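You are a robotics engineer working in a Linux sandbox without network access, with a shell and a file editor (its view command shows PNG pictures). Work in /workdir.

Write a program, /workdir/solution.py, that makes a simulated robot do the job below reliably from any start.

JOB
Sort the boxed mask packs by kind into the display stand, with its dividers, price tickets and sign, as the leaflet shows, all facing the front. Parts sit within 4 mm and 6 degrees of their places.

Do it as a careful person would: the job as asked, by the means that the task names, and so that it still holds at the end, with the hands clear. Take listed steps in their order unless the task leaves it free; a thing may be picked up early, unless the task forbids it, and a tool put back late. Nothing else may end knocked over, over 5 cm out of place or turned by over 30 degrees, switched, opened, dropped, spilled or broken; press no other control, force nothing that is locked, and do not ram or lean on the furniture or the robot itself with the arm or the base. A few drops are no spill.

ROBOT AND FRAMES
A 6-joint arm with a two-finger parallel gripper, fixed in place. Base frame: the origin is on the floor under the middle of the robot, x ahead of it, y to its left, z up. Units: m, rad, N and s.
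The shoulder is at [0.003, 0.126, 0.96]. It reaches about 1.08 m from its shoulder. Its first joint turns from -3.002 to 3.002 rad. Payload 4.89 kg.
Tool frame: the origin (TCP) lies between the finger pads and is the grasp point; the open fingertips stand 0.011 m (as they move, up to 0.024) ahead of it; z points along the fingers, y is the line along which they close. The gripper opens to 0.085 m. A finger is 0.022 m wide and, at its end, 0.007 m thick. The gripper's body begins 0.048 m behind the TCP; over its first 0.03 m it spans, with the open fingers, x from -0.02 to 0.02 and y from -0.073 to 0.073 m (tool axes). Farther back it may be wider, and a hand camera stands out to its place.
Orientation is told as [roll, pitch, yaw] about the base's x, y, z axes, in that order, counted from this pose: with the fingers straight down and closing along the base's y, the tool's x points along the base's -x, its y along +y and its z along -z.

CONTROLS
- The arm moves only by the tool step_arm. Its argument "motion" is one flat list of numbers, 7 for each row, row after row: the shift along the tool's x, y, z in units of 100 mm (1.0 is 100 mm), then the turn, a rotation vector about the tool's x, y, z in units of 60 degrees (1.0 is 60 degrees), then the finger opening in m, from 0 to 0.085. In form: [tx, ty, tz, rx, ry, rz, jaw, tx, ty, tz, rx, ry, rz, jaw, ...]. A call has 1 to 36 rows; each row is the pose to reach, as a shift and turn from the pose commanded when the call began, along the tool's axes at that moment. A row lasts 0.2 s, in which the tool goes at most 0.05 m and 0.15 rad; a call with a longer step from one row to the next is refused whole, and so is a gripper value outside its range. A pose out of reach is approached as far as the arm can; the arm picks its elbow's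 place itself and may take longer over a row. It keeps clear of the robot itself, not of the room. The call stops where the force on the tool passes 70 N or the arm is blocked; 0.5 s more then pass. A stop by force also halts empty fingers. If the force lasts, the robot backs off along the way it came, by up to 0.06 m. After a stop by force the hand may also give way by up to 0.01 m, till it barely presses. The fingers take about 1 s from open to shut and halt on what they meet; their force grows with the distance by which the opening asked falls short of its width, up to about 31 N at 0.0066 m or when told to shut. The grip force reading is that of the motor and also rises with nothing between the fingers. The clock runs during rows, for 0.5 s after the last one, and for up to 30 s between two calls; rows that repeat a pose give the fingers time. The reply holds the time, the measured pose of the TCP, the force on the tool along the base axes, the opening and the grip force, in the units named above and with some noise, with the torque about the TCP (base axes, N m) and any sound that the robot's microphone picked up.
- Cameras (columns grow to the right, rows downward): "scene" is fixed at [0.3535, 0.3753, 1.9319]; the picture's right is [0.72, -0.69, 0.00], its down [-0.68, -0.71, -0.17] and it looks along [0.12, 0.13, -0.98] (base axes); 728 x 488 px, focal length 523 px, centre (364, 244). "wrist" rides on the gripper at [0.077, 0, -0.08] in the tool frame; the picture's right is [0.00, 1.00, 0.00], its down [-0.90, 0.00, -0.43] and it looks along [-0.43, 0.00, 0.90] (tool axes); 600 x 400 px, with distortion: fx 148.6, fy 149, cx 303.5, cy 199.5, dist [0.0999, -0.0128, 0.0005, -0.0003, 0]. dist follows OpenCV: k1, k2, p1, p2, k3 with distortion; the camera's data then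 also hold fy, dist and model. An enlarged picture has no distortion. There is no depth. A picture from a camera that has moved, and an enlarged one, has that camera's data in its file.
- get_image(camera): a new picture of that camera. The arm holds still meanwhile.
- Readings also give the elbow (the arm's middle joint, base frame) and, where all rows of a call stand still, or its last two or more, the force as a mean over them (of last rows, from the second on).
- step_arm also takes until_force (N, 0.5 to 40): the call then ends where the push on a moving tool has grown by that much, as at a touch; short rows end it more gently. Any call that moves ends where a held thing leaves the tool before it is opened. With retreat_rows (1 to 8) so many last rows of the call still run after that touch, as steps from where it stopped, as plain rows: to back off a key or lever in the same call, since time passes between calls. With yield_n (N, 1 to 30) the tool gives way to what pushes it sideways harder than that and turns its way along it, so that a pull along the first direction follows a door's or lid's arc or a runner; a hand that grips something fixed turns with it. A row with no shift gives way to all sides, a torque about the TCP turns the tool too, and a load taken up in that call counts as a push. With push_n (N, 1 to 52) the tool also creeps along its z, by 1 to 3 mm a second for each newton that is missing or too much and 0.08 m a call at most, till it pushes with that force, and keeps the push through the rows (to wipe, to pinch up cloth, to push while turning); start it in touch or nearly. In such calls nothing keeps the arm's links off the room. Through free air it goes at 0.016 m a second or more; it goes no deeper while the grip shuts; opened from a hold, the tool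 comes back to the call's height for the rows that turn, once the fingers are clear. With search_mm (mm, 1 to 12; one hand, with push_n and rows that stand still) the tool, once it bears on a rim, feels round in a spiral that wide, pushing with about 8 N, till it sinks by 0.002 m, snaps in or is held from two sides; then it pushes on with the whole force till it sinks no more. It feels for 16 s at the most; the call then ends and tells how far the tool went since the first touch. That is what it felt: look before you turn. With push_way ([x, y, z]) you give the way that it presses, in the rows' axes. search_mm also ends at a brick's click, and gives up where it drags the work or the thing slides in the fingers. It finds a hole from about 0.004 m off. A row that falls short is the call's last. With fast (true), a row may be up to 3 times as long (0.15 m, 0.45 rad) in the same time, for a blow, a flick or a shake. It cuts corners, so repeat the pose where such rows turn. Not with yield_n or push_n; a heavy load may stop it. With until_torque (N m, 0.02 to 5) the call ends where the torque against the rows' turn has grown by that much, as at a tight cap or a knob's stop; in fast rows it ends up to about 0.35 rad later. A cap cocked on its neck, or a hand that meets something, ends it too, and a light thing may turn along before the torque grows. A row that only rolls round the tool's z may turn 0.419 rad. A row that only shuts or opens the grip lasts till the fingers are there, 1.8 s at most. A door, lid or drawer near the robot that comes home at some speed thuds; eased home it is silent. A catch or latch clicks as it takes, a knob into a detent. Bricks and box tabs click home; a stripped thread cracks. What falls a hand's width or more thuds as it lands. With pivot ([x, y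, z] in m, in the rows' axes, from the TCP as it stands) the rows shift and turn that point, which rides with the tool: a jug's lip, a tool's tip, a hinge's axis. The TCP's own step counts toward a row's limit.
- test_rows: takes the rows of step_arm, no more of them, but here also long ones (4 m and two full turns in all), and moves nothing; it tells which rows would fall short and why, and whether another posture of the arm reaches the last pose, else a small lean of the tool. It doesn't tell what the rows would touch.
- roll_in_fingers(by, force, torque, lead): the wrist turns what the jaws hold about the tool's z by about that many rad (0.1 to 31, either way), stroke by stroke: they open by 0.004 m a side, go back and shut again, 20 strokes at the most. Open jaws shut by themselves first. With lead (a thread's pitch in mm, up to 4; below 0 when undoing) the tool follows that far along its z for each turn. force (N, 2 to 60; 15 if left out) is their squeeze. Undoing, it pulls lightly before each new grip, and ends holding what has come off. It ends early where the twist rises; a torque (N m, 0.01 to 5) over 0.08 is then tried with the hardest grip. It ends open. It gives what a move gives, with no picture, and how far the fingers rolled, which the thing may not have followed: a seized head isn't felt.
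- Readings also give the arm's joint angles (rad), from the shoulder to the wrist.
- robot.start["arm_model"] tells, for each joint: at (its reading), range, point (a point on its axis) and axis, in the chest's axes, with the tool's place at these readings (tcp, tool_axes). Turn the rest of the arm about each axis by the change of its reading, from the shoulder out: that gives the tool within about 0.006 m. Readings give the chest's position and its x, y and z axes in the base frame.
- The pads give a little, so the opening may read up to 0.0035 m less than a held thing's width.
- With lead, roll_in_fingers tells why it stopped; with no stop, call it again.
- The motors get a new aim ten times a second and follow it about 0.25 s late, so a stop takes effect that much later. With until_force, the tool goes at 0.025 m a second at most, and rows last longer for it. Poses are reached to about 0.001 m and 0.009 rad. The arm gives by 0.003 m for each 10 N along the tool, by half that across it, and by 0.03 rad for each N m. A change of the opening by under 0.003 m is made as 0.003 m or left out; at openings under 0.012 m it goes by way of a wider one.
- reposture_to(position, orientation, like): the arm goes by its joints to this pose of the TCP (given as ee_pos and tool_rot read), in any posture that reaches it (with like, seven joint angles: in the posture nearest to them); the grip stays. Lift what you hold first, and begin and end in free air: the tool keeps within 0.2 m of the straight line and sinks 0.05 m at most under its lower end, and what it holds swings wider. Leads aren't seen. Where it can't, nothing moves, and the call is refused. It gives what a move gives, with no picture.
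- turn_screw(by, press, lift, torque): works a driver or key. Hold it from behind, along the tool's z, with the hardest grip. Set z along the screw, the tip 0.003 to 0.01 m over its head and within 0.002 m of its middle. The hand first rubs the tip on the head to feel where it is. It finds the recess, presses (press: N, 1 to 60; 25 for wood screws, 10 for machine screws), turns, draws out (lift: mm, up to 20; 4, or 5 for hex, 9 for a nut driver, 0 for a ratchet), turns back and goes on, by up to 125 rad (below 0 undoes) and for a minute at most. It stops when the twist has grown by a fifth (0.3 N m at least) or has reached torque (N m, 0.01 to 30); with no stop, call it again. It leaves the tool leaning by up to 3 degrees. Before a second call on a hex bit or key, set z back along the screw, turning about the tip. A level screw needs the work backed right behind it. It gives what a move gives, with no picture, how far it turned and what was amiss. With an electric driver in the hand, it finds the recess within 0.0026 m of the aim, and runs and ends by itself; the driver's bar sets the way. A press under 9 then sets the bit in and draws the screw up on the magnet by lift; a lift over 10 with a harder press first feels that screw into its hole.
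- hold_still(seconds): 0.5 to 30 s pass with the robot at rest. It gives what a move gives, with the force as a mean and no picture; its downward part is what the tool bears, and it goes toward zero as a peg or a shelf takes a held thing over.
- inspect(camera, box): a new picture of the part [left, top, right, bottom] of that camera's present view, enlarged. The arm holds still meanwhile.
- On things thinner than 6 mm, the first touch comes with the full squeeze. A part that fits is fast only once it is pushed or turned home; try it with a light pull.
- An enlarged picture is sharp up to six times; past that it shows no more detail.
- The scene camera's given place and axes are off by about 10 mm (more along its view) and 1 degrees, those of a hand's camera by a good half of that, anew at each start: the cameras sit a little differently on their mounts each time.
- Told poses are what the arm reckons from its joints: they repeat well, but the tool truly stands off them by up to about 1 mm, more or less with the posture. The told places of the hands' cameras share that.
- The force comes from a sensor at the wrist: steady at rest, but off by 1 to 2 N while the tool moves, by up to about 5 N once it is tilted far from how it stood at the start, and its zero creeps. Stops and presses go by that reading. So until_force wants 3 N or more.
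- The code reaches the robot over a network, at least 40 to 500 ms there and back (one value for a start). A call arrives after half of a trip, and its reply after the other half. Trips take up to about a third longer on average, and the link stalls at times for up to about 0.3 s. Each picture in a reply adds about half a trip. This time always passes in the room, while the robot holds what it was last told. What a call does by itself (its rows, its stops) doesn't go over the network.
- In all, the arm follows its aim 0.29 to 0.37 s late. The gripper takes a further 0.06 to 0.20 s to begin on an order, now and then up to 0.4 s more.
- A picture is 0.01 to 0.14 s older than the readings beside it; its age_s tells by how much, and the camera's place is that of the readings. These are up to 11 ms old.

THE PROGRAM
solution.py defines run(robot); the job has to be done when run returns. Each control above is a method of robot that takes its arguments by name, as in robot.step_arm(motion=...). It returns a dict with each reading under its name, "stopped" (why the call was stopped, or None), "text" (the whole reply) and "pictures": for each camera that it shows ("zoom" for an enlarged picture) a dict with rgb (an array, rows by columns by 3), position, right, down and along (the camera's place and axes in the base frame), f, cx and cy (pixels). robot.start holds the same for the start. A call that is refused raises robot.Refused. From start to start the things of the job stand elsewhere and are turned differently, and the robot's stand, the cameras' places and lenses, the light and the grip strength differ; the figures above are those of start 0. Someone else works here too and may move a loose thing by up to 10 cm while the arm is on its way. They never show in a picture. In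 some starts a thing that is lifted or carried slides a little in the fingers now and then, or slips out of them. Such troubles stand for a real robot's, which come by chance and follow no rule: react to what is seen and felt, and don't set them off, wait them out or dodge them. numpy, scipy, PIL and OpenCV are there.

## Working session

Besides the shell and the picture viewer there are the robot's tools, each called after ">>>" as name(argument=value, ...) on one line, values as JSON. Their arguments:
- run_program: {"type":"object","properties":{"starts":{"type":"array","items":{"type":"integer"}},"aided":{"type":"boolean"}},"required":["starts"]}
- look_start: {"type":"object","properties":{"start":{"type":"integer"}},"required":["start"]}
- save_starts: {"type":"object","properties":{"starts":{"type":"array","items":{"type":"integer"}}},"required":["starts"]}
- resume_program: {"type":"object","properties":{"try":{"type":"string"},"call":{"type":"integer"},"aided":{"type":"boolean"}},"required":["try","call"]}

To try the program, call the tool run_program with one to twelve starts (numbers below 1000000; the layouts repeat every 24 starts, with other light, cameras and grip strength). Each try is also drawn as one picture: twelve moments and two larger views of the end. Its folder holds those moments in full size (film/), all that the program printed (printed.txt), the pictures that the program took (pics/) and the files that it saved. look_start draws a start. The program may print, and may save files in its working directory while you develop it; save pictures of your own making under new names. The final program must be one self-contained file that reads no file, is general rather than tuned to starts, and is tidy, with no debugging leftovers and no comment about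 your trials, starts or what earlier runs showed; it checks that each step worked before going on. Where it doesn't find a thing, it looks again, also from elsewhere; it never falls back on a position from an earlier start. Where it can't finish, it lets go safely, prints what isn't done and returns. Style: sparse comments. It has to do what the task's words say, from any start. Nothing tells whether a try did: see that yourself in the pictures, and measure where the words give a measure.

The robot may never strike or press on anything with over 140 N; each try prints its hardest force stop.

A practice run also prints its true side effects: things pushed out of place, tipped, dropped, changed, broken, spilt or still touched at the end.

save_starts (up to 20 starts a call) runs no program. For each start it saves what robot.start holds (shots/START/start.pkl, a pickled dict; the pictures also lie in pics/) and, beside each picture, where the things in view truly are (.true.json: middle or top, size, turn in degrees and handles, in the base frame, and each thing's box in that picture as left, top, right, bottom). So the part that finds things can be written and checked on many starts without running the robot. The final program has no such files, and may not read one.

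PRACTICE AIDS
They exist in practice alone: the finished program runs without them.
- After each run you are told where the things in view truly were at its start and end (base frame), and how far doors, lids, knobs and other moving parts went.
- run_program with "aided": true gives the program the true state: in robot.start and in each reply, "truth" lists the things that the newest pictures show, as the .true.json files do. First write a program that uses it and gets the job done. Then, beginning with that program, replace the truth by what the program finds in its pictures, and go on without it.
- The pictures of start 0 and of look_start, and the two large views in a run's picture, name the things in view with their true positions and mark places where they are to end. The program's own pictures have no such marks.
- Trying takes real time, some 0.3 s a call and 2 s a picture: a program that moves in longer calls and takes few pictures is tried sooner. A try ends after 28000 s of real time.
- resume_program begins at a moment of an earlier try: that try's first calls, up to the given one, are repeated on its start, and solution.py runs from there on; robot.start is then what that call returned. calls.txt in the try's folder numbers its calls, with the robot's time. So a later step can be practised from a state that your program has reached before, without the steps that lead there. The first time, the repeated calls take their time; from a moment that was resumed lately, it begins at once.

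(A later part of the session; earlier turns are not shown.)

```bash
cd /workdir; cat dev/p4_job.py
```

```text
# The job

APPROACH, RELEASE = 12, 8
# Stopped less than this above its seat, a part is inside its socket and sinks home when let go.
DROP = {"divider": 0.018, "pack": 0.02, "ticket": 0.0035, "sign": 0.02}
NOWHERE = pose((0, 0, -1))


def padded(points, margin):
    return np.concatenate([points + margin * np.array(d) for d in ((1, 1, 0), (1, -1, 0), (-1, 1, 0), (-1, -1, 0))])


def upright(T):
    return T[2, 2] > 0.997


def held_width(part):
    """In mm. A ticket is held by its ends, since the packs stand too close behind its slot."""
    return round(2 * part.shape.corners[:, 0 if part.shape is TICKET else 1].max() / MM)


def ticket_grasps():
    """Fingertip poses on a ticket's ends: from its top, aslant with one corner of the pads, or on its face."""
    headings = (90 * DEG, -90 * DEG)
    for depth, heading, tilt in itertools.product((25, 22, 19), headings, (0, 0.22, 0.3, -0.22)):
        yield spot(0, 0, 43) @ pose(turn=(tilt, 0, 0)) @ spot(0, 0, -depth, heading)
    for tilt, side, heading in itertools.product((0.45, 0.6, 0.75, 0.9, 1.1), (1, -1), headings):
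        corner = spot(0, side * 9 * np.sin(2 * tilt), 28.5 - 9 * np.cos(2 * tilt))
        yield corner @ pose(turn=(side * tilt, 0, 0)) @ spot(0, -side * 11, 0, heading)
    faces = [(22, lean) for lean in (0, 0.14, -0.14, 0.27, -0.27)] + [(z, 0) for z in (31, 13, 39, 5)]
    for (z, lean), side, heading in itertools.product(faces, (1, -1), headings):
        yield spot(0, -side * (2.5 + 11 * abs(lean)), z) @ pose(turn=(side * np.pi / 2 + lean, 0, 0)) @ spot(yaw=heading)


def grasps(part):
    """Tool poses in the part's frame, the handiest first: held over its middle, a part that slides stays upright."""
    tilts = sorted(np.arange(-7, 8) * 0.15, key=abs)
    if part.shape is TICKET:
        tips = list(ticket_grasps())
    elif part.shape is DIVIDER:
        tips = [spot(x, 0, 83 + x / 2) @ pose(turn=(0, tilt, 0)) @ spot(z=-19) for x in (-4, -17) for tilt in tilts]
    else:
        options = [(tilt, side, aside) for tilt, side, aside in itertools.product(tilts, (1, -1), (0, 0.5, 1))
                   if aside >= (abs(tilt) - 0.62) / 0.3 or aside == 1]
        options.sort(key=lambda o: abs(o[0]) + 0.35 * (o[0] * o[1] > 0) + 0.8 * o[2])
        top, width = part.shape.corners.max(0)[[2, 0]] / MM
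        tips = [spot(0.9 * width * aside * np.sin(tilt), 0, top - 12) @ pose(turn=(0, tilt, 0)) @ spot(0, 0, -19, np.arccos(side))
                for tilt, side, aside in options]
    return [tip @ DOWN @ pose((0, 0, -fingertip(held_width(part) * MM))) for tip in tips]


class Job:
    def __init__(self, robot):
        self.stand, self.rack = Thing("stand", STAND, "stand"), Thing("rack", RACK, "rack")
        self.robot, self.arm, self.mount = robot, Arm(robot, self.stand), np.eye(4)
        self.trays = [Thing("tray", TRAY, "wood") for _ in range(2)]
        self.holders = [self.stand, self.rack, *self.trays]
        self.dividers = [Thing("divider", DIVIDER, "divider", self.rack, spot(x, 0, 7)) for x in (-120, 0, 120)]
        self.tickets = [Thing("ticket", TICKET, "any", self.rack, spot(x, -38, 7)) for x in (-135, -45, 45, 135)]
        self.sign = Thing("sign", SIGN, "sign", self.rack, spot(0, 38, 9))
        self.packs = [Thing("pack", PACK, "any", tray, spot(0, 43 * slot, 4))
                      for tray in self.trays for slot in np.arange(-2.5, 3)]
        self.parts = [*self.dividers, *self.packs, *self.tickets, self.sign]
        self.things = [self.arm.hand, *self.holders, *self.parts]
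        self.slots = {part: (part.parent, part.local) for part in self.parts}
        self.rests, self.missing, self.tumbled, self.done = {}, {}, set(), set()
        self.gripped = None

    def group(self, holder):
        return [holder] + [part for part in self.parts if part.parent is holder]

    def obstacles(self, *but):
        return np.concatenate([apply(t.T, t.shape.points) for t in self.holders + self.parts if t not in but])

    def ground(self, part, place):
        return Ground([thing for thing in self.holders + self.parts if thing is not part], place)

    def outline(self):
        """Corners of the fingers and of what they hold, in the tool's frame."""
        hand = self.arm.hand
        return apply(inv(hand.T), np.concatenate([thing.corners for thing in self.group(hand)]))

    def holds(self, part):
        return abs(self.arm.width / MM - held_width(part)) < 1.6

    def lose(self, part):
        self.missing[part] = part.corners.mean(0) * (1, 1, 0) + (0, 0, TABLE)
        part.parent, part.local = None, NOWHERE

    def feel(self, poses, **stops):
        """Moves; tells whether the last pose was reached, and checks that the load is still there."""
        arrived = self.arm.move(poses, **stops)
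        for part in self.group(self.arm.hand)[1:]:
            if not self.holds(part):
                self.lose(part)
                raise Trouble(f"a {part.name} slipped out of the fingers")
        return arrived

    def go(self, poses, **stops):
        if not self.feel(poses, **stops):
            raise Trouble("the arm was stopped on its way")

    def above(self, T):
        """The tool's pose at flying height over this one."""
        self.arm.top = max(CLEAR, *[part.corners[:, 2].max() + 0.02 for part in self.group(self.stand)])
        return self.arm.shaft(T, self.outline())[-1]

    def fly(self, goal):
        self.above(goal)
        self.go(self.arm.flight(goal, self.outline()))

    def rise(self):
        self.above(self.arm.hand.T)
        self.go(self.arm.shaft(self.arm.hand.T, self.outline())[1:])

    def step_aside(self, x, y):
        self.fly(self.above(self.arm.roomy(pose(self.stand.T[:3, :3] @ (x, y, 0)) @ self.above(self.arm.hand.T))))

    def view_from(self, frame, x, y, z, heading):
        """Puts the camera at a place in this frame, with the fingers down."""
        T = self.arm.roomy(frame @ spot(x, y, z, heading * DEG) @ DOWN @ pose(-CAMERA[:3, 3]))
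        self.fly(self.above(self.arm.leaned(T, (T @ CAMERA)[:3, 3])))

    def look(self, points):
        return View(self.arm.picture(points), self.things, self.mount)

    def look_at(self, holder, margin):
        return self.look(padded(np.concatenate([thing.corners for thing in self.group(holder)]), margin))

    # Finding things

    def find_from_above(self, side):
        camera = camera_pose(self.robot.start["pictures"]["scene"])
        aim = camera[:3, 3] + camera[:3, 2] * (TABLE - camera[2, 3]) / camera[2, 2]
        bearing = np.arctan2(aim[1], aim[0]) + side * 60 * DEG
        self.fly(self.arm.roomy(spot(420 * np.cos(bearing), 420 * np.sin(bearing), 1080, bearing) @ DOWN))
        view = View(self.robot.get_image(camera="scene")["pictures"]["scene"], self.holders + self.parts)
        places = list(wood_spots(view, aim))
        middle = np.mean(places, 0)
        misfits = []
        for holder, place, radius in zip(self.holders, [middle, middle, *places], (0.25, 0.3, 0.11, 0.11)):
            holder.T = pose(place, (0, 0, np.arctan2(middle[1], middle[0]) - 90 * DEG))
            misfits.append(sweep_colours(view, self.group(holder), radius, 42 * DEG))
        dbg("scene", np.round(misfits, 2))
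        return max(misfits)

    def survey(self):
        """Looks closely at every holder, and finds from that how the hand's camera sits; gives a view of each."""
        left, right = sorted(self.trays, key=lambda tray: (inv(self.stand.T) @ tray.T)[0, 3])
        stations = [(right, 0, -200, 400, 90), (self.stand, 130, -40, 400, 180), (self.stand, 0, -140, 380, 90),
                    (self.rack, 0, -170, 340, 90), (self.stand, -130, -40, 400, 0), (left, 0, -200, 400, 90)]
        sightings, views = [], {}
        for holder, *station in stations:
            self.view_from(holder.T, *station)
            group = self.group(holder)
            if holder not in views:
                sweep_colours(self.look_at(holder, 0.05), group, 0.13, 18 * DEG)
                self.view_from(holder.T, *station)
            views[holder] = view = self.look_at(holder, 0.01)
            sweep_colours(view, group, 0.024, 6 * DEG)
            align([view], group, (8, 8, 6 if sightings else 22, 0, 0, 2), (10, 10, 10, 1.5, 1.5, 3))
            if align([view], group, (3, 3, 3, 0, 0, 0.5), (10, 10, 10, 1.5, 1.5, 3)) < 0.7:
                raise Trouble(f"the {holder.name} can't be made out")
            sightings.append(sighting(view, group))
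            holder.T = level(holder.T)
            self.mount, error = calibrate(sightings)
        dbg("mount", np.round(twist(self.mount) * 1000, 1), "error", np.round(error, 2))
        if max(error) > 0.9:
            raise Trouble("the pictures of the holders disagree")
        return views

    def find_holders(self):
        for side, allowed in ((-1, 0.34), (1, 0.34), (-1.3, 0.4), (1.3, 0.4), (-1, 1), (1, 1)):
            try:
                if self.find_from_above(side) < allowed:
                    return self.survey()
            except (Trouble, self.robot.Refused) as trouble:
                print(trouble)
                self.mount = np.eye(4)
        raise Trouble("the stand, the rack and the trays can't all be found")

    def read_parts(self, views):
        """Tells the kind of each pack and ticket, and which way each pack faces."""
        for view in views.values():
            view.things = self.holders + self.parts
        for part in self.parts:
            part.colour = base_colour(views[part.parent], part)
        name_kinds(self.packs)
        name_kinds(self.tickets)
        contrasts = [title_contrast(views[pack.parent], pack) for pack in self.packs]
        dbg([(pack.paint, round(float(c), 1)) for pack, c in zip(self.packs, contrasts)])
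        for pack, contrast in zip(self.packs, contrasts):
            if contrast < 1.7:
                pack.local = pack.local @ spot(yaw=np.pi)
        dbg([ticket.paint for ticket in self.tickets])

    def stays(self, holder, views):
        """Whether the holder still stands about where it stood; corrects its pose."""
        before = holder.T = level(holder.T)
        if align(views, self.group(holder), (4, 4, 0, 0, 0, 1), (4, 4, 1, 0.2, 0.2, 1)) > 0.55:
            return True
        holder.T = before
        return False

    def track(self, holder, views):
        """Makes sure of a holder's pose; if it isn't there, looks for it and ends the present step."""
        if self.stays(holder, views):
            return
        for station in ((0, -160, 420, 90), (0, -160, 400, 90), (130, -40, 420, 180), (-130, -40, 420, 0)):
            self.view_from(holder.T, *station)
            holder.T = level(holder.T)
            sweep_colours(self.look_at(holder, 0.09), self.group(holder), 0.13, 36 * DEG)
            view = self.look_at(holder, 0.01)
            align([view], self.group(holder), (8, 8, 0, 0, 0, 2), (10, 10, 1, 0.2, 0.2, 3))
            if self.stays(holder, [view]):
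                raise Moved(f"the {holder.name} had to be looked for")
        raise Trouble(f"the {holder.name} can't be found")

    def match(self, part, views, sweep, slack, about_foot=False):
        """Fits a part's pose to the pictures; gives the share of its outline that shows, or 0 if the colour is wrong."""
        share = align(views, [part], sweep, slack, pose(part.shape.middle * (not about_foot)))
        alike = max(likeness(base_colour(view, part), part.colour, (1.2, 0.5, 0.5)) for view in views)
        dbg("   colour", part.name, part.paint, round(float(alike), 2)) if share > 0.6 else None
        return share if alike > 0.4 else 0.0

    def find_part(self, part, seat, radius):
        """Looks for a part that is not where it should be: in its seat, where it last stood, or lying about."""
        near, views = self.missing[part], []
        frame = pose(near, (0, 0, yaw_of(self.stand.T)))
        for x, y, heading in ((0.9, 0, 180), (-0.9, 0, 0), (0, -1, 90)):
            self.view_from(frame, x * radius / MM, y * radius / MM, 260 + radius / MM, heading)
            views.append(self.look(padded(np.array([near, near + (0, 0, part.shape.corners[:, 2].max())]), radius)))
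        for view in views:
            view.things = self.holders + self.parts
        found = [(0.0, None, NOWHERE)]
        for holder, place in ((self.stand, seat), self.rests.get(part, self.slots[part])):
            if holder is None or norm((holder.T @ place)[:2, 3] - near[:2]) > 0.1:
                continue
            self.track(holder, views)
            for height in (0, 0.014, 0.028) if holder is self.stand and part.shape is not TICKET else (0,):
                part.parent, part.local = holder, raised(place, height)
                sweep = (7, 2, 8, 14, 12, 0) if part.shape is TICKET else (5, 2, 7, 6, 4, 0)
                if part.shape is PACK and holder is self.rack:
                    sweep = (35, 4, 2, 2, 2, 0)
                share = self.match(part, views, sweep, np.maximum(sweep, 1), about_foot=True)
                found.append((share + 0.05 - height, holder, part.local))
        part.parent, part.local = None, NOWHERE
        if max(share for share, *_ in found) < 0.85:
            ground = self.ground(part, near)
            for part.local in lying_poses(views, part, ground, frame, radius)[:15]:
                self.match(part, views, (4, 4, 4, 10, 10, 10), (5, 5, 5, 12, 12, 12))
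                share = self.match(part, views, (1, 1, 1, 2, 2, 2), (3, 3, 3, 5, 5, 5))
                rise = ground.rise(apply(part.T, part.shape.points))
                if share > 0.82:
                    found.append((share - 5 * abs(rise), None, ground.settled(part)))
        share, part.parent, part.local = max(found, key=lambda entry: entry[0])
        dbg("   found", round(share, 2), part.parent and part.parent.name, np.round(twist(inv(self.rack.T) @ part.T @ pose(part.shape.middle)) / np.repeat((MM, DEG), 3)), ftr(terr(part)))
        report_lost(part, near)
        if share < 0.68:
            part.parent, part.local = None, NOWHERE
            raise Trouble(f"a {part.name} is not to be seen")
        del self.missing[part]
        if part.shape is TICKET and (part.parent is None or part in self.tumbled):
            self.tumbled.add(part)
            read_ticket(views, part)

    # Planning

    def opening(self, part, holder):
        return held_width(part) + (RELEASE if holder is self.stand and part is not self.sign else APPROACH)

    def has_room(self, part, T, grasp, opening):
        """Whether the hand can bring the part to this pose, or fetch it from there, and leave."""
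        arm, others = self.arm, self.obstacles(part)
        others = others[norm(others[:, :2] - T[:2, 3], axis=1) < 0.45]
        if arm.clearance(T @ grasp, opening, others) < 2 * MM:
            return False
        fingers = finger_shape(opening).corners
        for above in arm.shaft(T @ grasp, np.r_[fingers, apply(inv(grasp), part.shape.corners)]):
            carried = above @ inv(grasp)
            if arm.clearance(above, opening, others) < 2 * MM:
< truncated lines 284-295 >
...(turn=(lean * DEG, 0, 0)) @ spot(z=-7)

    def spare_seats(self, part):
        """Free places where a part can be set down to be taken another way."""
        slots = [self.slots[other] for other in self.parts if other.shape is part.shape]
        if part.shape is PACK:
            slots.append((self.rack, spot(0, 0, 24.8)))
        seats = [(holder, place @ spot(yaw=yaw)) for holder, place in slots for yaw in (0, np.pi)]
        if part.shape is TICKET:
            seats += [(tray, spot(0, y, 43.4, yaw) @ pose(turn=(side * 90 * DEG, 0, 0)) @ spot(z=-27))
                      for tray in self.trays for y in (-21.5, 64.5) for yaw in (0, np.pi) for side in (1, -1)]
        others = [other for other in self.parts if other is not part]
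        return [(holder, place) for holder, place in seats
                if all(part.shape.gap(apply(inv(holder.T @ place), apply(o.T, o.shape.points))) > 0.005 for o in others)]

    def next_move(self, part, seat, stops):
        """The place to take a part to next, and the grasp: its seat, or a spare one if no grasp suits both ends."""
        goals, options = list(self.entries(part, seat)), grasps(part)
        places = [(part.parent, part.local), *goals, *(self.spare_seats(part) if stops else ())]

        @functools.cache
        def room(index, option):
            holder, place = places[index]
            T = place if holder is None else level(holder.T) @ place
            return self.has_room(part, T, options[option], self.opening(part, holder))

        def link(a, b):
            return next((i for i in range(len(options)) if room(b, i) and room(a, i)), None)

        targets = range(1, len(goals) + 1)
        for _ in range(stops + 1):
            for index in targets:
                if (option := link(0, index)) is not None:
                    return *places[index], options[option]
            targets = [a for a in range(len(goals) + 1, len(places)) if any(link(a, b) is not None for b in targets)]
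        return None

    # Handling

    def pick(self, part, grasp):
        arm, holder = self.arm, part.parent
        self.rests[part] = holder, part.local
        opening = self.opening(part, holder)
        fingers = finger_shape(opening).corners
        top = max(thing.corners[:, 2].max() for thing in self.group(holder or self.rack) + [part]) + 0.015
        top = max(top, CLEAR) if self.missing else top
        arm.jaw = opening * MM
        self.fly(arm.shaft(part.T @ grasp, fingers, top)[-1])
        view = self.look_at(holder, 0) if holder else self.look(padded(part.corners, 0.04))
        if holder:
            self.track(holder, [view])
        if part.shape in (PACK, TICKET):
            fits = ((3, 1.5, 0, 3, 0, 0), (2, 1, 0.3, 2, 0.3, 1)) if part.T[2, 2] > 0.9 else ((3, 0, 3, 0, 3, 0), (2, 0.5, 2, 1, 2, 1))
            if align([view], [part], *fits) < 0.55:
                self.lose(part)
                raise Trouble(f"a {part.name} is not where it was")
            if abs(part.T[2, 1]) > 0.5:
                part.T = self.ground(part, part.T[:3, 3]).settled(part)
        if part in self.tumbled and read_ticket([view], part):
            raise Trouble("a ticket is the other way round")
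        target = (level(part.T, part.T[2, 3]) if part.shape is PACK and upright(part.T) else part.T) @ grasp
        if not self.feel(arm.shaft(target, fingers, top)[::-1], until_force=8):
            self.lose(part)
            raise Trouble(f"the fingers met something on the way to a {part.name}")
        if abs(grasp[1, 2]) > 0.95:
            self.feel([raised(target, -0.008)], stride=0.002, until_force=4)
        # Packs and tickets get a light squeeze: the full one cracks a pack.
        arm.set_jaw(max(held_width(part) - 4.5, 0) * MM)
        dbg("grip", arm.width, arm.force)
        if not self.holds(part):
            arm.set_jaw(opening * MM)
            self.lose(part)
            raise Trouble(f"the fingers missed a {part.name}")
        off = twist(inv(arm.hand.T) @ part.T @ grasp) * (1, 0, 1, 0, 1, 0)
        part.parent, part.local = arm.hand, pose(off[:3], off[3:]) @ inv(grasp)
        self.gripped = self.look(padded(part.corners, 0.008)) if part.shape is TICKET else None, part.local
        self.rise()

    def check_hold(self, part, goal):
        """Finds how a part has slid in the fingers, and brings it over its goal."""
        first, held = self.gripped
        if part.shape is TICKET:
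            self.fly(self.above(goal @ inv(part.local)))
            view = self.look(padded(apply(part.T, np.r_[TICKET.corners, TICKET.corners - (0, 0, 0.015)]), 0.008))
            slide, agreement = print_slide(first, view, held)
            dbg("   print slide", np.round(twist(slide) / np.repeat((MM, DEG), 3), 1), round(agreement, 2), ftr(terr(part)))
            if agreement > 0.7 and held[2, 2] < -0.9:
                part.local = slide @ held
            return
        corners = np.r_[near_corners(part), near_corners(part) - (0, 0, 0.02)]
        corners = np.r_[apply(held, corners), apply(part.local, corners)]
        for margin in (0.018, 0.05):
            views = []
            for x, y in ((0.03, -0.12), (-0.02, -0.06), (0, 0)):
                T = pose(self.stand.T[:3, :3] @ (x, y, 0)) @ self.above(goal @ inv(part.local))
                self.fly(self.above(self.arm.roomy(T)))
                views.append(self.look(padded(apply(self.arm.hand.T, corners), margin)))
            for view in views:
                view.T = views[-1].T
            slide, score = gauge_slide(views, part, held)
            off = twist(inv(held) @ slide @ held @ pose(part.shape.middle)) - np.r_[part.shape.middle, 0, 0, 0]
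            dbg("gauge", np.round(off[[2, 4]] / (-MM, DEG), 1), round(score, 1), ftr(terr(part)))
            if score > 0.9:
                part.local = slide @ held if abs(off[2]) > 3.2 * MM or abs(off[4]) > 1.3 * DEG else held
                return

    def rim(self, part, goal, margin):
        """The height of the highest thing within a margin round the foot of a part that is lowered to this pose."""
        corners, points = apply(goal, part.shape.corners), self.obstacles(part)
        foot = apply(inv(level(goal)), corners[corners[:, 2] < corners[:, 2].min() + 0.01])
        near = np.abs(apply(inv(level(goal)), points)[:, :2]) < np.abs(foot[:, :2]).max(0) + margin
        return points[near.all(1), 2].max(initial=corners[:, 2].min())

    def lower(self, part, goal):
        """Lowers a held part, feeling its way; tells whether it is far enough down to be let go."""
        arm, mouth = self.arm, self.rim(part, goal, 0.007)
        flat = mouth < apply(goal, part.shape.corners)[:, 2].min() + 0.003
        end = raised(goal, -0.012 * flat) @ inv(part.local)
        shaft = arm.shaft(end, self.outline(), self.rim(part, goal, (0.025, 0.007)) + 0.025)[::-1]
        self.go(arm.shaft(shaft[0], self.outline())[::-1])
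        inside = arm.shaft(end, self.outline(), mouth - 0.012)[::-1]
        entry = [T for T in shaft if T[2, 3] > inside[0][2, 3]] + inside[:1]
        if part.shape is TICKET and not flat:
            for y in (0, 1.2, -1.2, 2.4, -2.4):
                aside = pose(goal[:3, 1] * y * MM)
                if self.feel([aside @ T for T in entry], stride=0.003, until_force=10) or part.corners[:, 2].min() < mouth - 0.004:
                    break
                dbg("   probe", y, round(1000 * (part.corners[:, 2].min() - mouth), 1))
                entry = [raised(inside[0], arm.hand.T[2, 3] + 0.004 - inside[0][2, 3]), inside[0]]
                self.go([raised(arm.hand.T, 0.004)])
        else:
            # A corner that catches at the mouth turns the part in the fingers under a very light push.
            self.feel(entry, stride=0.003, until_force=4)
        dbg("   mouth", round(1000 * (part.corners[:, 2].min() - mouth)), arm.force)
        if len(inside) > 1 and part.corners[:, 2].min() < mouth - 0.006:
            self.feel(inside, stride=0.004, until_force=8 if part.shape is PACK else 12)
        dbg("seated", np.round(twist(inv(goal) @ part.T) / np.repeat((MM, DEG), 3), 1), ftr(terr(part)))
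        leaning = part is self.sign and not upright(goal)
        return flat or part.T[2, 3] - goal[2, 3] < (0.005 if leaning else DROP[part.name])

    def straighten(self, sign):
        """Pushes a sign that leans in the post's mouth upright with the front finger, so that it sinks home."""
        arm = self.arm
        tips = apply(arm.hand.T, [(0, 0, fingertip(arm.width))])[0]
        aim = apply(inv(self.stand.T), tips) * (1, 0, 1) + (0, 0.0795 + arm.width / 2, 0)
        aim = apply(self.stand.T, aim)
        self.feel([arm.leaned(pose(aim - tips) @ arm.hand.T, aim)], stride=0.003, until_force=5)
        arm.set_jaw(0.04)

    def put(self, part, holder, place, seat):
        arm = self.arm
        for x, y in ((0, 0), (0, 0), (0, 1.5), (0, -1.5), (2.5, 0), (-2.5, 0)):
            self.check_hold(part, holder.T @ place)
            if part.shape is PACK and holder is not self.rack and abs(twist(part.local @ inv(self.gripped[1]))[4]) > 11 * DEG:
                raise Trouble("a pack has turned too far in the fingers")
            try:
                self.track(holder, [self.look(padded((holder.T @ place)[None, :3, 3], 0.12))])
            except Moved:
                continue
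            if self.lower(part, holder.T @ place @ spot(x, y)):
                break
        else:
            raise Trouble(f"a {part.name} won't go in")
        arm.set_jaw(self.opening(part, holder) * MM)
        part.parent, part.local = self.rests[part] = holder, seat if holder is self.stand else place
        if holder is self.stand and not upright(place):
            self.straighten(part)
        self.step_aside(*((0.06, 0) if part.shape is DIVIDER else (0, -0.06)))
        view = self.look(padded(part.corners, 0.05))
        self.stays(holder, [view])
        sweep = (4, 3, 4, 3, 0, 0) if holder is self.stand else (20, 3, 3, 3, 2, 0)
        if self.match(part, [view], sweep, (sweep[0], 3, 3, 3, 2, 2)) < 0.55 or holder is self.stand and not self.seated(part, seat):
            self.lose(part)
            raise Trouble(f"a {part.name} is not where it was put")
        if part in self.tumbled:
            read_ticket([view], part)

    def put_aside(self, part, seat):
        """Sets a held part down on the rack, to be taken afresh."""
        place = spot(0, 0, 24.8) if part.shape is PACK else self.slots[part][1]
        ways = [place @ spot(yaw=yaw) for yaw in (0, np.pi)]
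        self.put(part, self.rack, min(ways, key=lambda way: abs(self.arm.roll(self.rack.T @ way @ inv(part.local)))), seat)

    def seated(self, part, seat):
        middle = pose(part.shape.middle)
        off = twist(inv(self.stand.T @ seat @ middle) @ part.T @ middle) / np.repeat((MM, DEG), 3)
        dbg("   off", np.round(off, 1)) if np.abs(off[:3]).max() < 50 else None
        return (np.abs(off) < (4, 4, 5, 6, 6, 6)).all()

    def transfer(self, part, seat):
        """Works on a part until it is seen on its seat; tells whether it is."""
        radii, searches, troubles = (0.12, 0.16, 0.24), 0, []
        for _ in range(16):
            try:
                if part.parent is self.arm.hand:
                    self.put_aside(part, seat)
                elif part in self.missing:
                    if searches == len(radii):
                        break
                    searches += 1
                    self.find_part(part, seat, radii[searches - 1])
                    searches = 0
                elif self.seated(part, seat):
                    part.parent, part.local = self.stand, seat
                    return True
                elif move := self.next_move(part, seat, 0) or self.next_move(part, seat, 3):
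                    holder, place, grasp = move
                    dbg("===", part.name, part.paint, holder.name, np.round(place[:3, 3] * 1000), "grasp", np.round(grasp[:3, 2], 2), round(grasp[0, 0], 1))
                    self.pick(part, grasp)
                    self.put(part, holder, place, seat)
                else:
                    print(f"there is no way to take hold of a {part.name}")
                    break
            except (Trouble, self.robot.Refused) as trouble:
                print(trouble)
                troubles.append(str(trouble))
                if troubles.count(str(trouble)) > 3:
                    break
        return False

    def steps(self):
        """The leaflet's steps, each a list of seats in the stand with the parts that may go there."""
        lanes = [((lane - 1.5) * LANE, kind) for lane, kind in enumerate(KINDS)]
        yield [(spot(x, 3, 8, 90 * DEG), self.dividers) for x in (-LANE, 0, LANE)]
        for x, kind in lanes:
            yield [(spot(x, y, floor), [pack for pack in self.packs if pack.paint == kind]) for y, floor in POCKETS]
        yield [(spot(x, -81, 10), [ticket for ticket in self.tickets if ticket.paint == kind]) for x, kind in lanes]
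        yield [(spot(0, 82, 164), [self.sign])]

    def let_go(self):
        """Stands what the fingers still hold on the table beside the stand, and lifts the hand clear."""
        arm = self.arm
        for part in self.group(arm.hand)[1:]:
            others = self.obstacles(part)[:, :2]
            places = [self.stand.T @ spot(x, y) for x in range(-400, 401, 50) for y in (-140, -110, 0)]
            place = max(places, key=lambda T: norm(others - T[:2, 3], axis=1).min())
            goal = min((place @ spot(z=-5, yaw=yaw) @ inv(part.local) for yaw in (0, np.pi)), key=lambda T: abs(arm.roll(T)))
            self.fly(self.above(goal))
            self.feel(arm.shaft(goal, self.outline())[::-1], until_force=5)
            arm.set_jaw((held_width(part) + APPROACH) * MM)
            self.lose(part)
        self.rise()

    def attempt(self, part, seat):
        if self.transfer(part, seat):
            self.done.add(part)
        self.let_go()

    def fill(self, step):
        """Does one step; a part that could not be placed is tried again when the others are out of its way."""
        seats = {}
        for seat, parts in step:
            parts = sorted((part for part in parts if part not in seats),
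                           key=lambda part: (part.local[0, 0] > 0, -norm(part.T[:2, 3])))
            part = next((part for part in parts if self.next_move(part, seat, 0)), parts[0])
            seats[part] = seat
            self.attempt(part, seat)
        for part, seat in seats.items():
            if part not in self.done:
                self.attempt(part, seat)


def run(robot):
    job = Job(robot)
    try:
        job.read_parts(job.find_holders())
        for step in job.steps():
            job.fill(step)
    except (Trouble, robot.Refused) as trouble:
        print(trouble)
    for part in job.parts:
        if part not in job.done:
            print("Not in its place:", part.name, part.paint if part.paint in KINDS else "")
```

```bash
cd /workdir; cat dev/p3_arm.py; cat dev/p1_geo.py
```

```text
# Moving

DOWN = pose(turn=(0, np.pi, 0))
CAMERA = spot(77, 0, -79.4, 90 * DEG) @ pose(turn=(-0.445, 0, 0))
CLEAR = TABLE + 0.21
SPAN = 0.8145


class Trouble(Exception):
    """A step did not work."""


class Moved(Trouble):
    """A holder has been found anew."""


class Arm:
    def __init__(self, robot, stand):
        self.robot, self.stand, start = robot, stand, robot.start
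        self.shoulder = np.add(start["chest position"], start["arm_model"]["point"][0])
        self.hand = Thing("hand", finger_shape(85), None)
        self.offset, self.jaw, self.top, self.berth = np.zeros(3), 0.085, CLEAR, 0.0
        self.note(start)

    def note(self, reply):
        turn = Rotation.from_euler("xyz", reply["tool_rot"]).as_rotvec()
        self.hand.T = pose(self.offset + reply["ee_pos"], turn) @ DOWN
        self.width, self.force = reply["gripper_width"], np.array(reply["contact_force"])
        self.hand.shape = finger_shape(round(self.width / MM))

    def wrist(self, position, axis):
        """The centres of the three wrist joints, from the hand inward."""
        last = position - 0.2417 * axis
        x, y, _ = last - self.shoulder
        bearing = np.arctan2(y, x) - np.arcsin(min(0.127 / np.hypot(x, y), 1))
        side = np.array([-np.sin(bearing), np.cos(bearing), 0])
        link = np.cross(axis, side)
        middle = last - 0.1 * link / norm(link)
        return np.array([last, middle, middle - 0.127 * side])

    def span(self, T):
        return norm(self.wrist(T[:3, 3], T[:3, 2])[2] - self.shoulder)

    def cramped(self, T):
        """Whether the wrist is so near the shoulder that the arm would meet the robot's body."""
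        x, y, z = self.wrist(T[:3, 3], T[:3, 2])[2] - self.shoulder
        least = np.interp(z, (-0.25, -0.08, 0.15, 0.2, 0.3, 0.4), (0.34, 0.185, 0.185, 0.228, 0.272, 0.295))
        return np.hypot(x, y) < least + self.berth

    def roll(self, T):
        """The angle of the last joint."""
        last, middle, _ = self.wrist(T[:3, 3], T[:3, 2])
        return np.arctan2((last - middle) @ T[:3, 1], (middle - last) @ T[:3, 0])

    def rolled(self, position, axis, roll):
        last, middle, _ = self.wrist(position, axis)
        link = (last - middle) / 0.1
        x = -np.cos(roll) * link - np.sin(roll) * np.cross(axis, link)
        return pose(position, Rotation.from_matrix(np.stack([x, np.cross(axis, x), axis], 1)).as_rotvec())

    def leaned(self, T, pivot):
        """The pose, leaned about the pivot toward the stand's front as far as the reach needs."""
        for lean in np.arange(0, 0.9, 0.005):
            leaning = turned_about(T, pivot, lean * self.stand.T[:3, 0])
            if self.span(leaning) <= SPAN:
                break
        return leaning

    def roomy(self, T):
        """The pose, shifted away from the robot as far as the arm needs."""
        while self.cramped(T) and norm(T[:2, 3]) < 0.7:
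            T = pose(0.01 * T[:3, 3] * (1, 1, 0) / norm(T[:2, 3])) @ T
        return T

    def lowest(self, T, outline):
        """The lowest point of the hand, the wrist and an outline given in the tool's frame."""
        points = np.r_[apply(T, outline), apply(T, PALM.corners), self.wrist(T[:3, 3], T[:3, 2]) - (0, 0, 0.06)]
        return points[points[:, 2].argmin()]

    def shaft(self, T, outline, top=None):
        """Poses from this one straight up, until everything is above the top."""
        foot = apply(T, outline)
        foot = foot[foot[:, 2] < foot[:, 2].min() + 0.01].mean(0)
        poses, height = [T], 0
        while (missing := (top or self.top) - self.lowest(poses[-1], outline)[2]) > 0.1 * MM:
            height += min(missing, 0.025)
            poses.append(self.leaned(raised(T, height), foot + (0, 0, height)))
        return poses

    def flight(self, goal, outline):
        """Poses to the goal that keep everything above the top and the last joint in its range."""
        up, down = self.shaft(self.hand.T, outline), self.shaft(goal, outline)[::-1]
        a, b, across = up[-1], down[0], []
        rolls = self.roll(a), self.roll(b)
        count = int(max(norm(b[:3, 3] - a[:3, 3]) / 0.04,
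                        np.hypot(rolls[1] - rolls[0], norm(b[:3, 2] - a[:3, 2])) / 0.1)) + 1
        for share in np.arange(1, count) / count:
            T = self.roomy(a + share * (b - a))
            T = self.rolled(T[:3, 3], T[:3, 2] / norm(T[:3, 2]), np.interp(share, (0, 1), rolls))
            across.append(self.shaft(self.leaned(T, self.lowest(T, outline)), outline)[-1])
        return up[1:] + across + down

    def clearance(self, T, opening, points):
        """How near the hand and wrist come to the points."""
        lowest = self.lowest(T, finger_shape(opening).corners)[2]
        if self.span(T) > SPAN or self.cramped(T) or abs(self.roll(T)) > 2.95 or lowest < TABLE:
            return -1.0
        points = points[points[:, 2] > lowest - 0.01]
        local = apply(inv(T), points)
        local = local[(np.abs(local[:, :2]) < (0.115, 0.085)).all(1)]
        wrist = min(norm(points - joint, axis=1).min(initial=1) for joint in self.wrist(T[:3, 3], T[:3, 2]))
        return min(finger_shape(opening).gap(local), PALM.gap(local) - 4 * MM, wrist - 0.075)

    def move(self, poses, stride=0.04, **stops):
        """Goes through the poses; tells whether it came to the last."""
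        rows, last = [], self.hand.T
        for T in poses:
            step = twist(inv(last) @ T)
            count = int(max(norm(step[:3]) / stride, norm(step[3:]) / 0.13)) + 1
            rows += [last @ pose(*np.split(step * (i + 1) / count, 2)) for i in range(count)]
            last = T
        rows.append(last)
        while rows:
            steps = [twist(inv(self.hand.T) @ T) for T in rows[:36]]
            steps = list(itertools.takewhile(lambda step: norm(step[3:]) < 2.8, steps))
            motion = [[*step[:3] * 10, *step[3:] / (60 * DEG), self.jaw] for step in steps]
            reply = self.robot.step_arm(motion=np.ravel(motion).tolist(), **stops)
            self.note(reply)
            short = norm(self.hand.T[:3, 3] - rows[len(steps) - 1][:3, 3]) > 0.005
            if short and "robot's body" in reply["text"]:
                self.berth += 0.015
            if reply["stopped"] or short and (stops or len(rows) == 1 or "out of reach" in reply["text"]):
                return False
            rows = rows[len(steps) - short:]
        return True

    def set_jaw(self, opening):
        self.jaw = float(opening)
        self.note(self.robot.step_arm(motion=[0, 0, 0, 0, 0, 0, self.jaw] * 2))

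    def picture(self, points):
        """An enlarged picture from the hand's camera that holds these points."""
        lens = self.robot.start["pictures"]["wrist"]
        p = apply(inv(self.hand.T @ CAMERA), points)
        xy = np.clip(p[:, :2] / np.maximum(p[:, 2:], 0.01), (-1.3, -1.1), (1.3, 1.1))
        r2 = (xy ** 2).sum(1, keepdims=True)
        uv = lens["f"] * xy * (1 + lens["dist"][0] * r2 + lens["dist"][1] * r2 ** 2) + (lens["cx"], lens["cy"])
        size = np.array(lens["rgb"].shape[1::-1])
        half = size / 2 * np.clip(1.12 * (np.ptp(uv, axis=0) / size).max(), 1 / 6, 0.8)
        middle = np.clip((uv.min(0) + uv.max(0)) / 2, half, size - half)
        box = np.r_[middle - half, middle + half].round().astype(int).tolist()
        picture = self.robot.inspect(camera="wrist", box=box)["pictures"]["zoom"]
        # The camera's place, not the joints' reckoning, is what all that is seen is measured from.
        told = camera_pose(picture) @ inv(CAMERA)
        self.offset += told[:3, 3] - self.hand.T[:3, 3]
        self.hand.T = told
        return picture
"""Fills the mask display stand in the order of its leaflet."""
import functools
import itertools

import cv2
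import numpy as np
from scipy.ndimage import gaussian_filter1d, maximum_filter1d, median_filter
from scipy.optimize import least_squares
from scipy.spatial.transform import Rotation

MM = 0.001
DEG = np.pi / 180
TABLE = 0.74
KINDS = ("cloth", "kids", "pale", "pink")
LANE = 102.1
POCKETS = ((-35, 8), (3, 30), (41, 52))

inv = np.linalg.inv
norm = np.linalg.norm


# Geometry

def pose(shift=(0, 0, 0), turn=(0, 0, 0)):
    T = np.eye(4)
    T[:3, :3] = Rotation.from_rotvec(turn).as_matrix()
    T[:3, 3] = shift
    return T


def spot(x=0, y=0, z=0, yaw=0):
    """A pose from millimetres and a turn about z."""
    return pose(np.array([x, y, z]) * MM, (0, 0, yaw))


def twist(T):
    return np.r_[T[:3, 3], Rotation.from_matrix(T[:3, :3]).as_rotvec()]


def apply(T, points):
    return np.asarray(points) @ T[:3, :3].T + T[:3, 3]


def raised(T, height):
    return pose((0, 0, height)) @ T


def turned_about(T, point, turn):
    return pose(point, turn) @ pose(-np.asarray(point)) @ T


def yaw_of(T):
    return np.arctan2(-T[0, 1], T[1, 1])


def level(T, height=TABLE):
    return pose((T[0, 3], T[1, 3], height), (0, 0, yaw_of(T)))


def rect(x0, x1, y0, y1, z):
    return [(x0, y0, z), (x1, y0, z), (x1, y1, z), (x0, y1, z)]


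class Shape:
    """Convex solids and the edges that show on them; given in mm, kept in m."""

    def __init__(self):
        self.solids, self.faces, self.edges, self.holes = [], [], [], []

    def outline(self, ring):
        ring = np.array(ring) * MM
        self.edges += list(zip(ring, np.roll(ring, -1, 0)))
        return self

    def hole(self, *bounds):
        self.holes.append(np.array(rect(*bounds)) * MM)
        return self.outline(rect(*bounds))

    def loft(self, *rings):
        for ring in rings:
            self.outline(ring)
        rings = np.array(rings, float) * MM
        faces = [rings[0], rings[-1]]
        for a, b in zip(rings, rings[1:]):
            faces += [np.array([a[i - 1], a[i], b[i], b[i - 1]]) for i in range(len(a))]
            self.edges += list(zip(a, b))
        planes = []
        for face in faces:
            n = np.cross(face, np.roll(face, -1, 0)).sum(0)
            n *= np.sign(n @ (face.mean(0) - rings.mean((0, 1)))) / norm(n)
            planes.append([*n, -n @ face.mean(0)])
        self.solids.append(np.array(planes))
        self.faces += faces
        return self

    def box(self, x0, x1, y0, y1, z0, z1):
        return self.loft(rect(x0, x1, y0, y1, z0), rect(x0, x1, y0, y1, z1))

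    def along_x(self, x0, x1, profile):
        return self.loft(*[[(x, y, z) for y, z in profile] for x in (x0, x1)])

    def along_y(self, y0, y1, profile):
        return self.loft(*[[(x, y, z) for x, z in profile] for y in (y0, y1)])

    def corners(self):
        return np.unique(np.concatenate(self.faces), axis=0)

    def middle(self):
        return (self.corners.min(0) + self.corners.max(0)) / 2

    def edge_points(self):
        """Points every few mm along the edges, with the edges' directions."""
        points, directions = [], []
        for a, b in self.edges:
            count = max(1, int(norm(b - a) / (4 * MM)))
            points += [a + (b - a) * (i + 0.5) / count for i in range(count)]
            directions += [(b - a) / norm(b - a)] * count
        return np.array(points), np.array(directions)

    def face_points(self):
        rng, points = np.random.default_rng(0), []
        for face in self.faces:
            for b, c in zip(face[1:], face[2:]):
                area = np.cross(b - face[0], c - face[0]) * (1, 1, 3)
                count = rng.poisson(norm(area) / (12 * MM) ** 2)
                points.append(rng.dirichlet((1, 1, 1), count) @ [face[0], b, c])
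        return np.concatenate(points)

    def points(self):
        faces = self.face_points
        for hole in self.holes:
            faces = faces[((faces < hole.min(0) - MM) | (faces > hole.max(0) + MM)).any(1)]
        return np.r_[self.edge_points[0], faces]

    def hides(self, eye, points):
        out = np.zeros(len(points), bool)
        for planes in self.solids:
            a = planes[:, :3] @ eye + planes[:, 3] + 0.3 * MM
            b = points @ planes[:, :3].T + planes[:, 3] + 0.3 * MM
            t = a / np.where(a == b, 1e-12, a - b)
            enter = np.where(a > 0, np.where(b < 0, t, 2.0), 0.0).max(1)
            leave = np.where((a <= 0) & (b > 0), t, 1.0).min(1)
            out |= enter < leave
        return out

    def gap(self, points):
        """Least distance of the points from the solids, below zero inside."""
        return min((points @ s[:, :3].T + s[:, 3]).max(1).min(initial=1.0) for s in self.solids)


def stand_shape():
    s = Shape().box(-206.5, 206.5, -90.7, 90.7, 0, 8)
    for side in (-1, 1):
        s.along_x(side * 202.8, side * 206.5, [(-54, 8), (60, 8), (60, 100), (-54, 52)])
    s.along_x(-202.8, 202.8, [(-54, 8), (-45.5, 8), (-45.5, 39), (-47.4, 42), (-54, 42)])
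    s.along_x(-202.8, 202.8, [(60, 8), (51.5, 8), (51.5, 83), (53.4, 86), (60, 86)])
    for lane in range(4):
        x0 = max((lane - 2) * LANE + 2.1, -202.8)
        x1 = min((lane - 1) * LANE - 2.1, 202.8)
        for y, floor in POCKETS[:2]:
            s.loft(rect(x0, x1, y + 10.5, y + 27.5, floor), rect(x0, x1, y + 10.5, y + 27.5, floor + 45),
                   rect(x0 + 2, x1 - 2, y + 12.4, y + 25.6, floor + 48.2))
            s.box(x0, x1, y + 27.5, y + 48.5, 8, floor + 22)
        x = (lane - 1.5) * LANE
        s.hole(x - 30.2, x + 30.2, -84.1, -77.9, 21)
    s.box(-200.3, 200.3, -89, -73, 8, 21)
    return s.box(-24, 24, 74, 90, 8, 190).hole(-16.3, 16.3, 77.3, 86.7, 190)


def rack_shape():
    s = Shape().box(-180.6, 180.6, -50.4, 50.4, 0, 2)
    s.box(-175, 175, -46.8, -29.2, 2, 16.8).box(-175, 175, -8.8, 8.8, 2, 24.8)
    for x in (-135, -45, 45, 135):
        s.hole(x - 30.7, x + 30.7, -41.4, -34.6, 16.8)
    for x in (-120, 0, 120):
        s.hole(x - 50.2, x + 50.2, -3.5, 3.5, 24.8)
    return s.box(-40, 40, 29.3, 46.7, 2, 33.3)


def tray_shape():
    s = Shape().box(-55, 55, -130, 130, 0, 42)
    for y in np.arange(-2.5, 3) * 43:
        s.hole(-51, 51, y - 12.2, y + 12.2, 42)
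    return s


@functools.lru_cache(None)
def finger_shape(opening_mm):
    s, half = Shape(), opening_mm / 2
    tip = fingertip(opening_mm * MM) / MM
    for side in (-1, 1):
        def ring(width, inner, outer, z):
            return rect(-width, width, side * inner, side * outer, z)
        s.loft(ring(11, half, half + 7, tip), ring(11, half, half + 13, tip - 37))
        s.loft(ring(14, half + 1, half + 13, tip - 37), ring(14, half + 1, half + 30, tip - 49))
        s.loft(ring(20, half + 2, half + 30, tip - 49), ring(20, 5, 70, -62))
    return s.box(-20, 20, -73, 73, -78, -62).box(-20, 20, -42, 42, -62, -48)


def fingertip(opening):
    """How far the fingertips stand ahead of the TCP."""
    return np.sqrt(0.0575 ** 2 - (opening / 2 - 0.0055) ** 2) - 0.033


STAND, RACK, TRAY = stand_shape(), rack_shape(), tray_shape()
PACK = Shape().box(-46.8, 46.8, -8.8, 8.8, 0, 135)
DIVIDER = Shape().along_y(-1.5, 1.5, [(-47.4, 0), (47.4, 0), (47.4, 108.3), (40, 113), (-47.4, 70)])
TICKET = Shape().box(-27.8, 27.8, -1.4, 1.4, 0, 43.8)
SIGN = Shape().box(-100, 100, -1.9, 1.9, 25.8, 84.8).box(-13, 13, -1.9, 1.9, 0, 25.8)
PALM = Shape().box(-38, 38, -70, 70, -95, -78).box(-42, 42, -45, 45, -190, -95)
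PALM.box(-47, 0, -25, 25, -110, -83).box(38, 102, -22, 22, -118, -68)


class Thing:
    """A shape whose pose is kept relative to whatever carries it. Its front is its -y side."""

    def __init__(self, name, shape, paint, parent=None, local=np.eye(4)):
        self.name, self.shape, self.paint = name, shape, paint
        self.parent, self.local, self.colour = parent, local, None

    @property
    def T(self):
        return self.local if self.parent is None else self.parent.T @ self.local

    @T.setter
    def T(self, T):
        self.local = T if self.parent is None else inv(self.parent.T) @ T

    @property
    def corners(self):
        return apply(self.T, self.shape.corners)

    def move_to(self, parent):
        T = self.T
        self.parent = parent
        self.T = T
```

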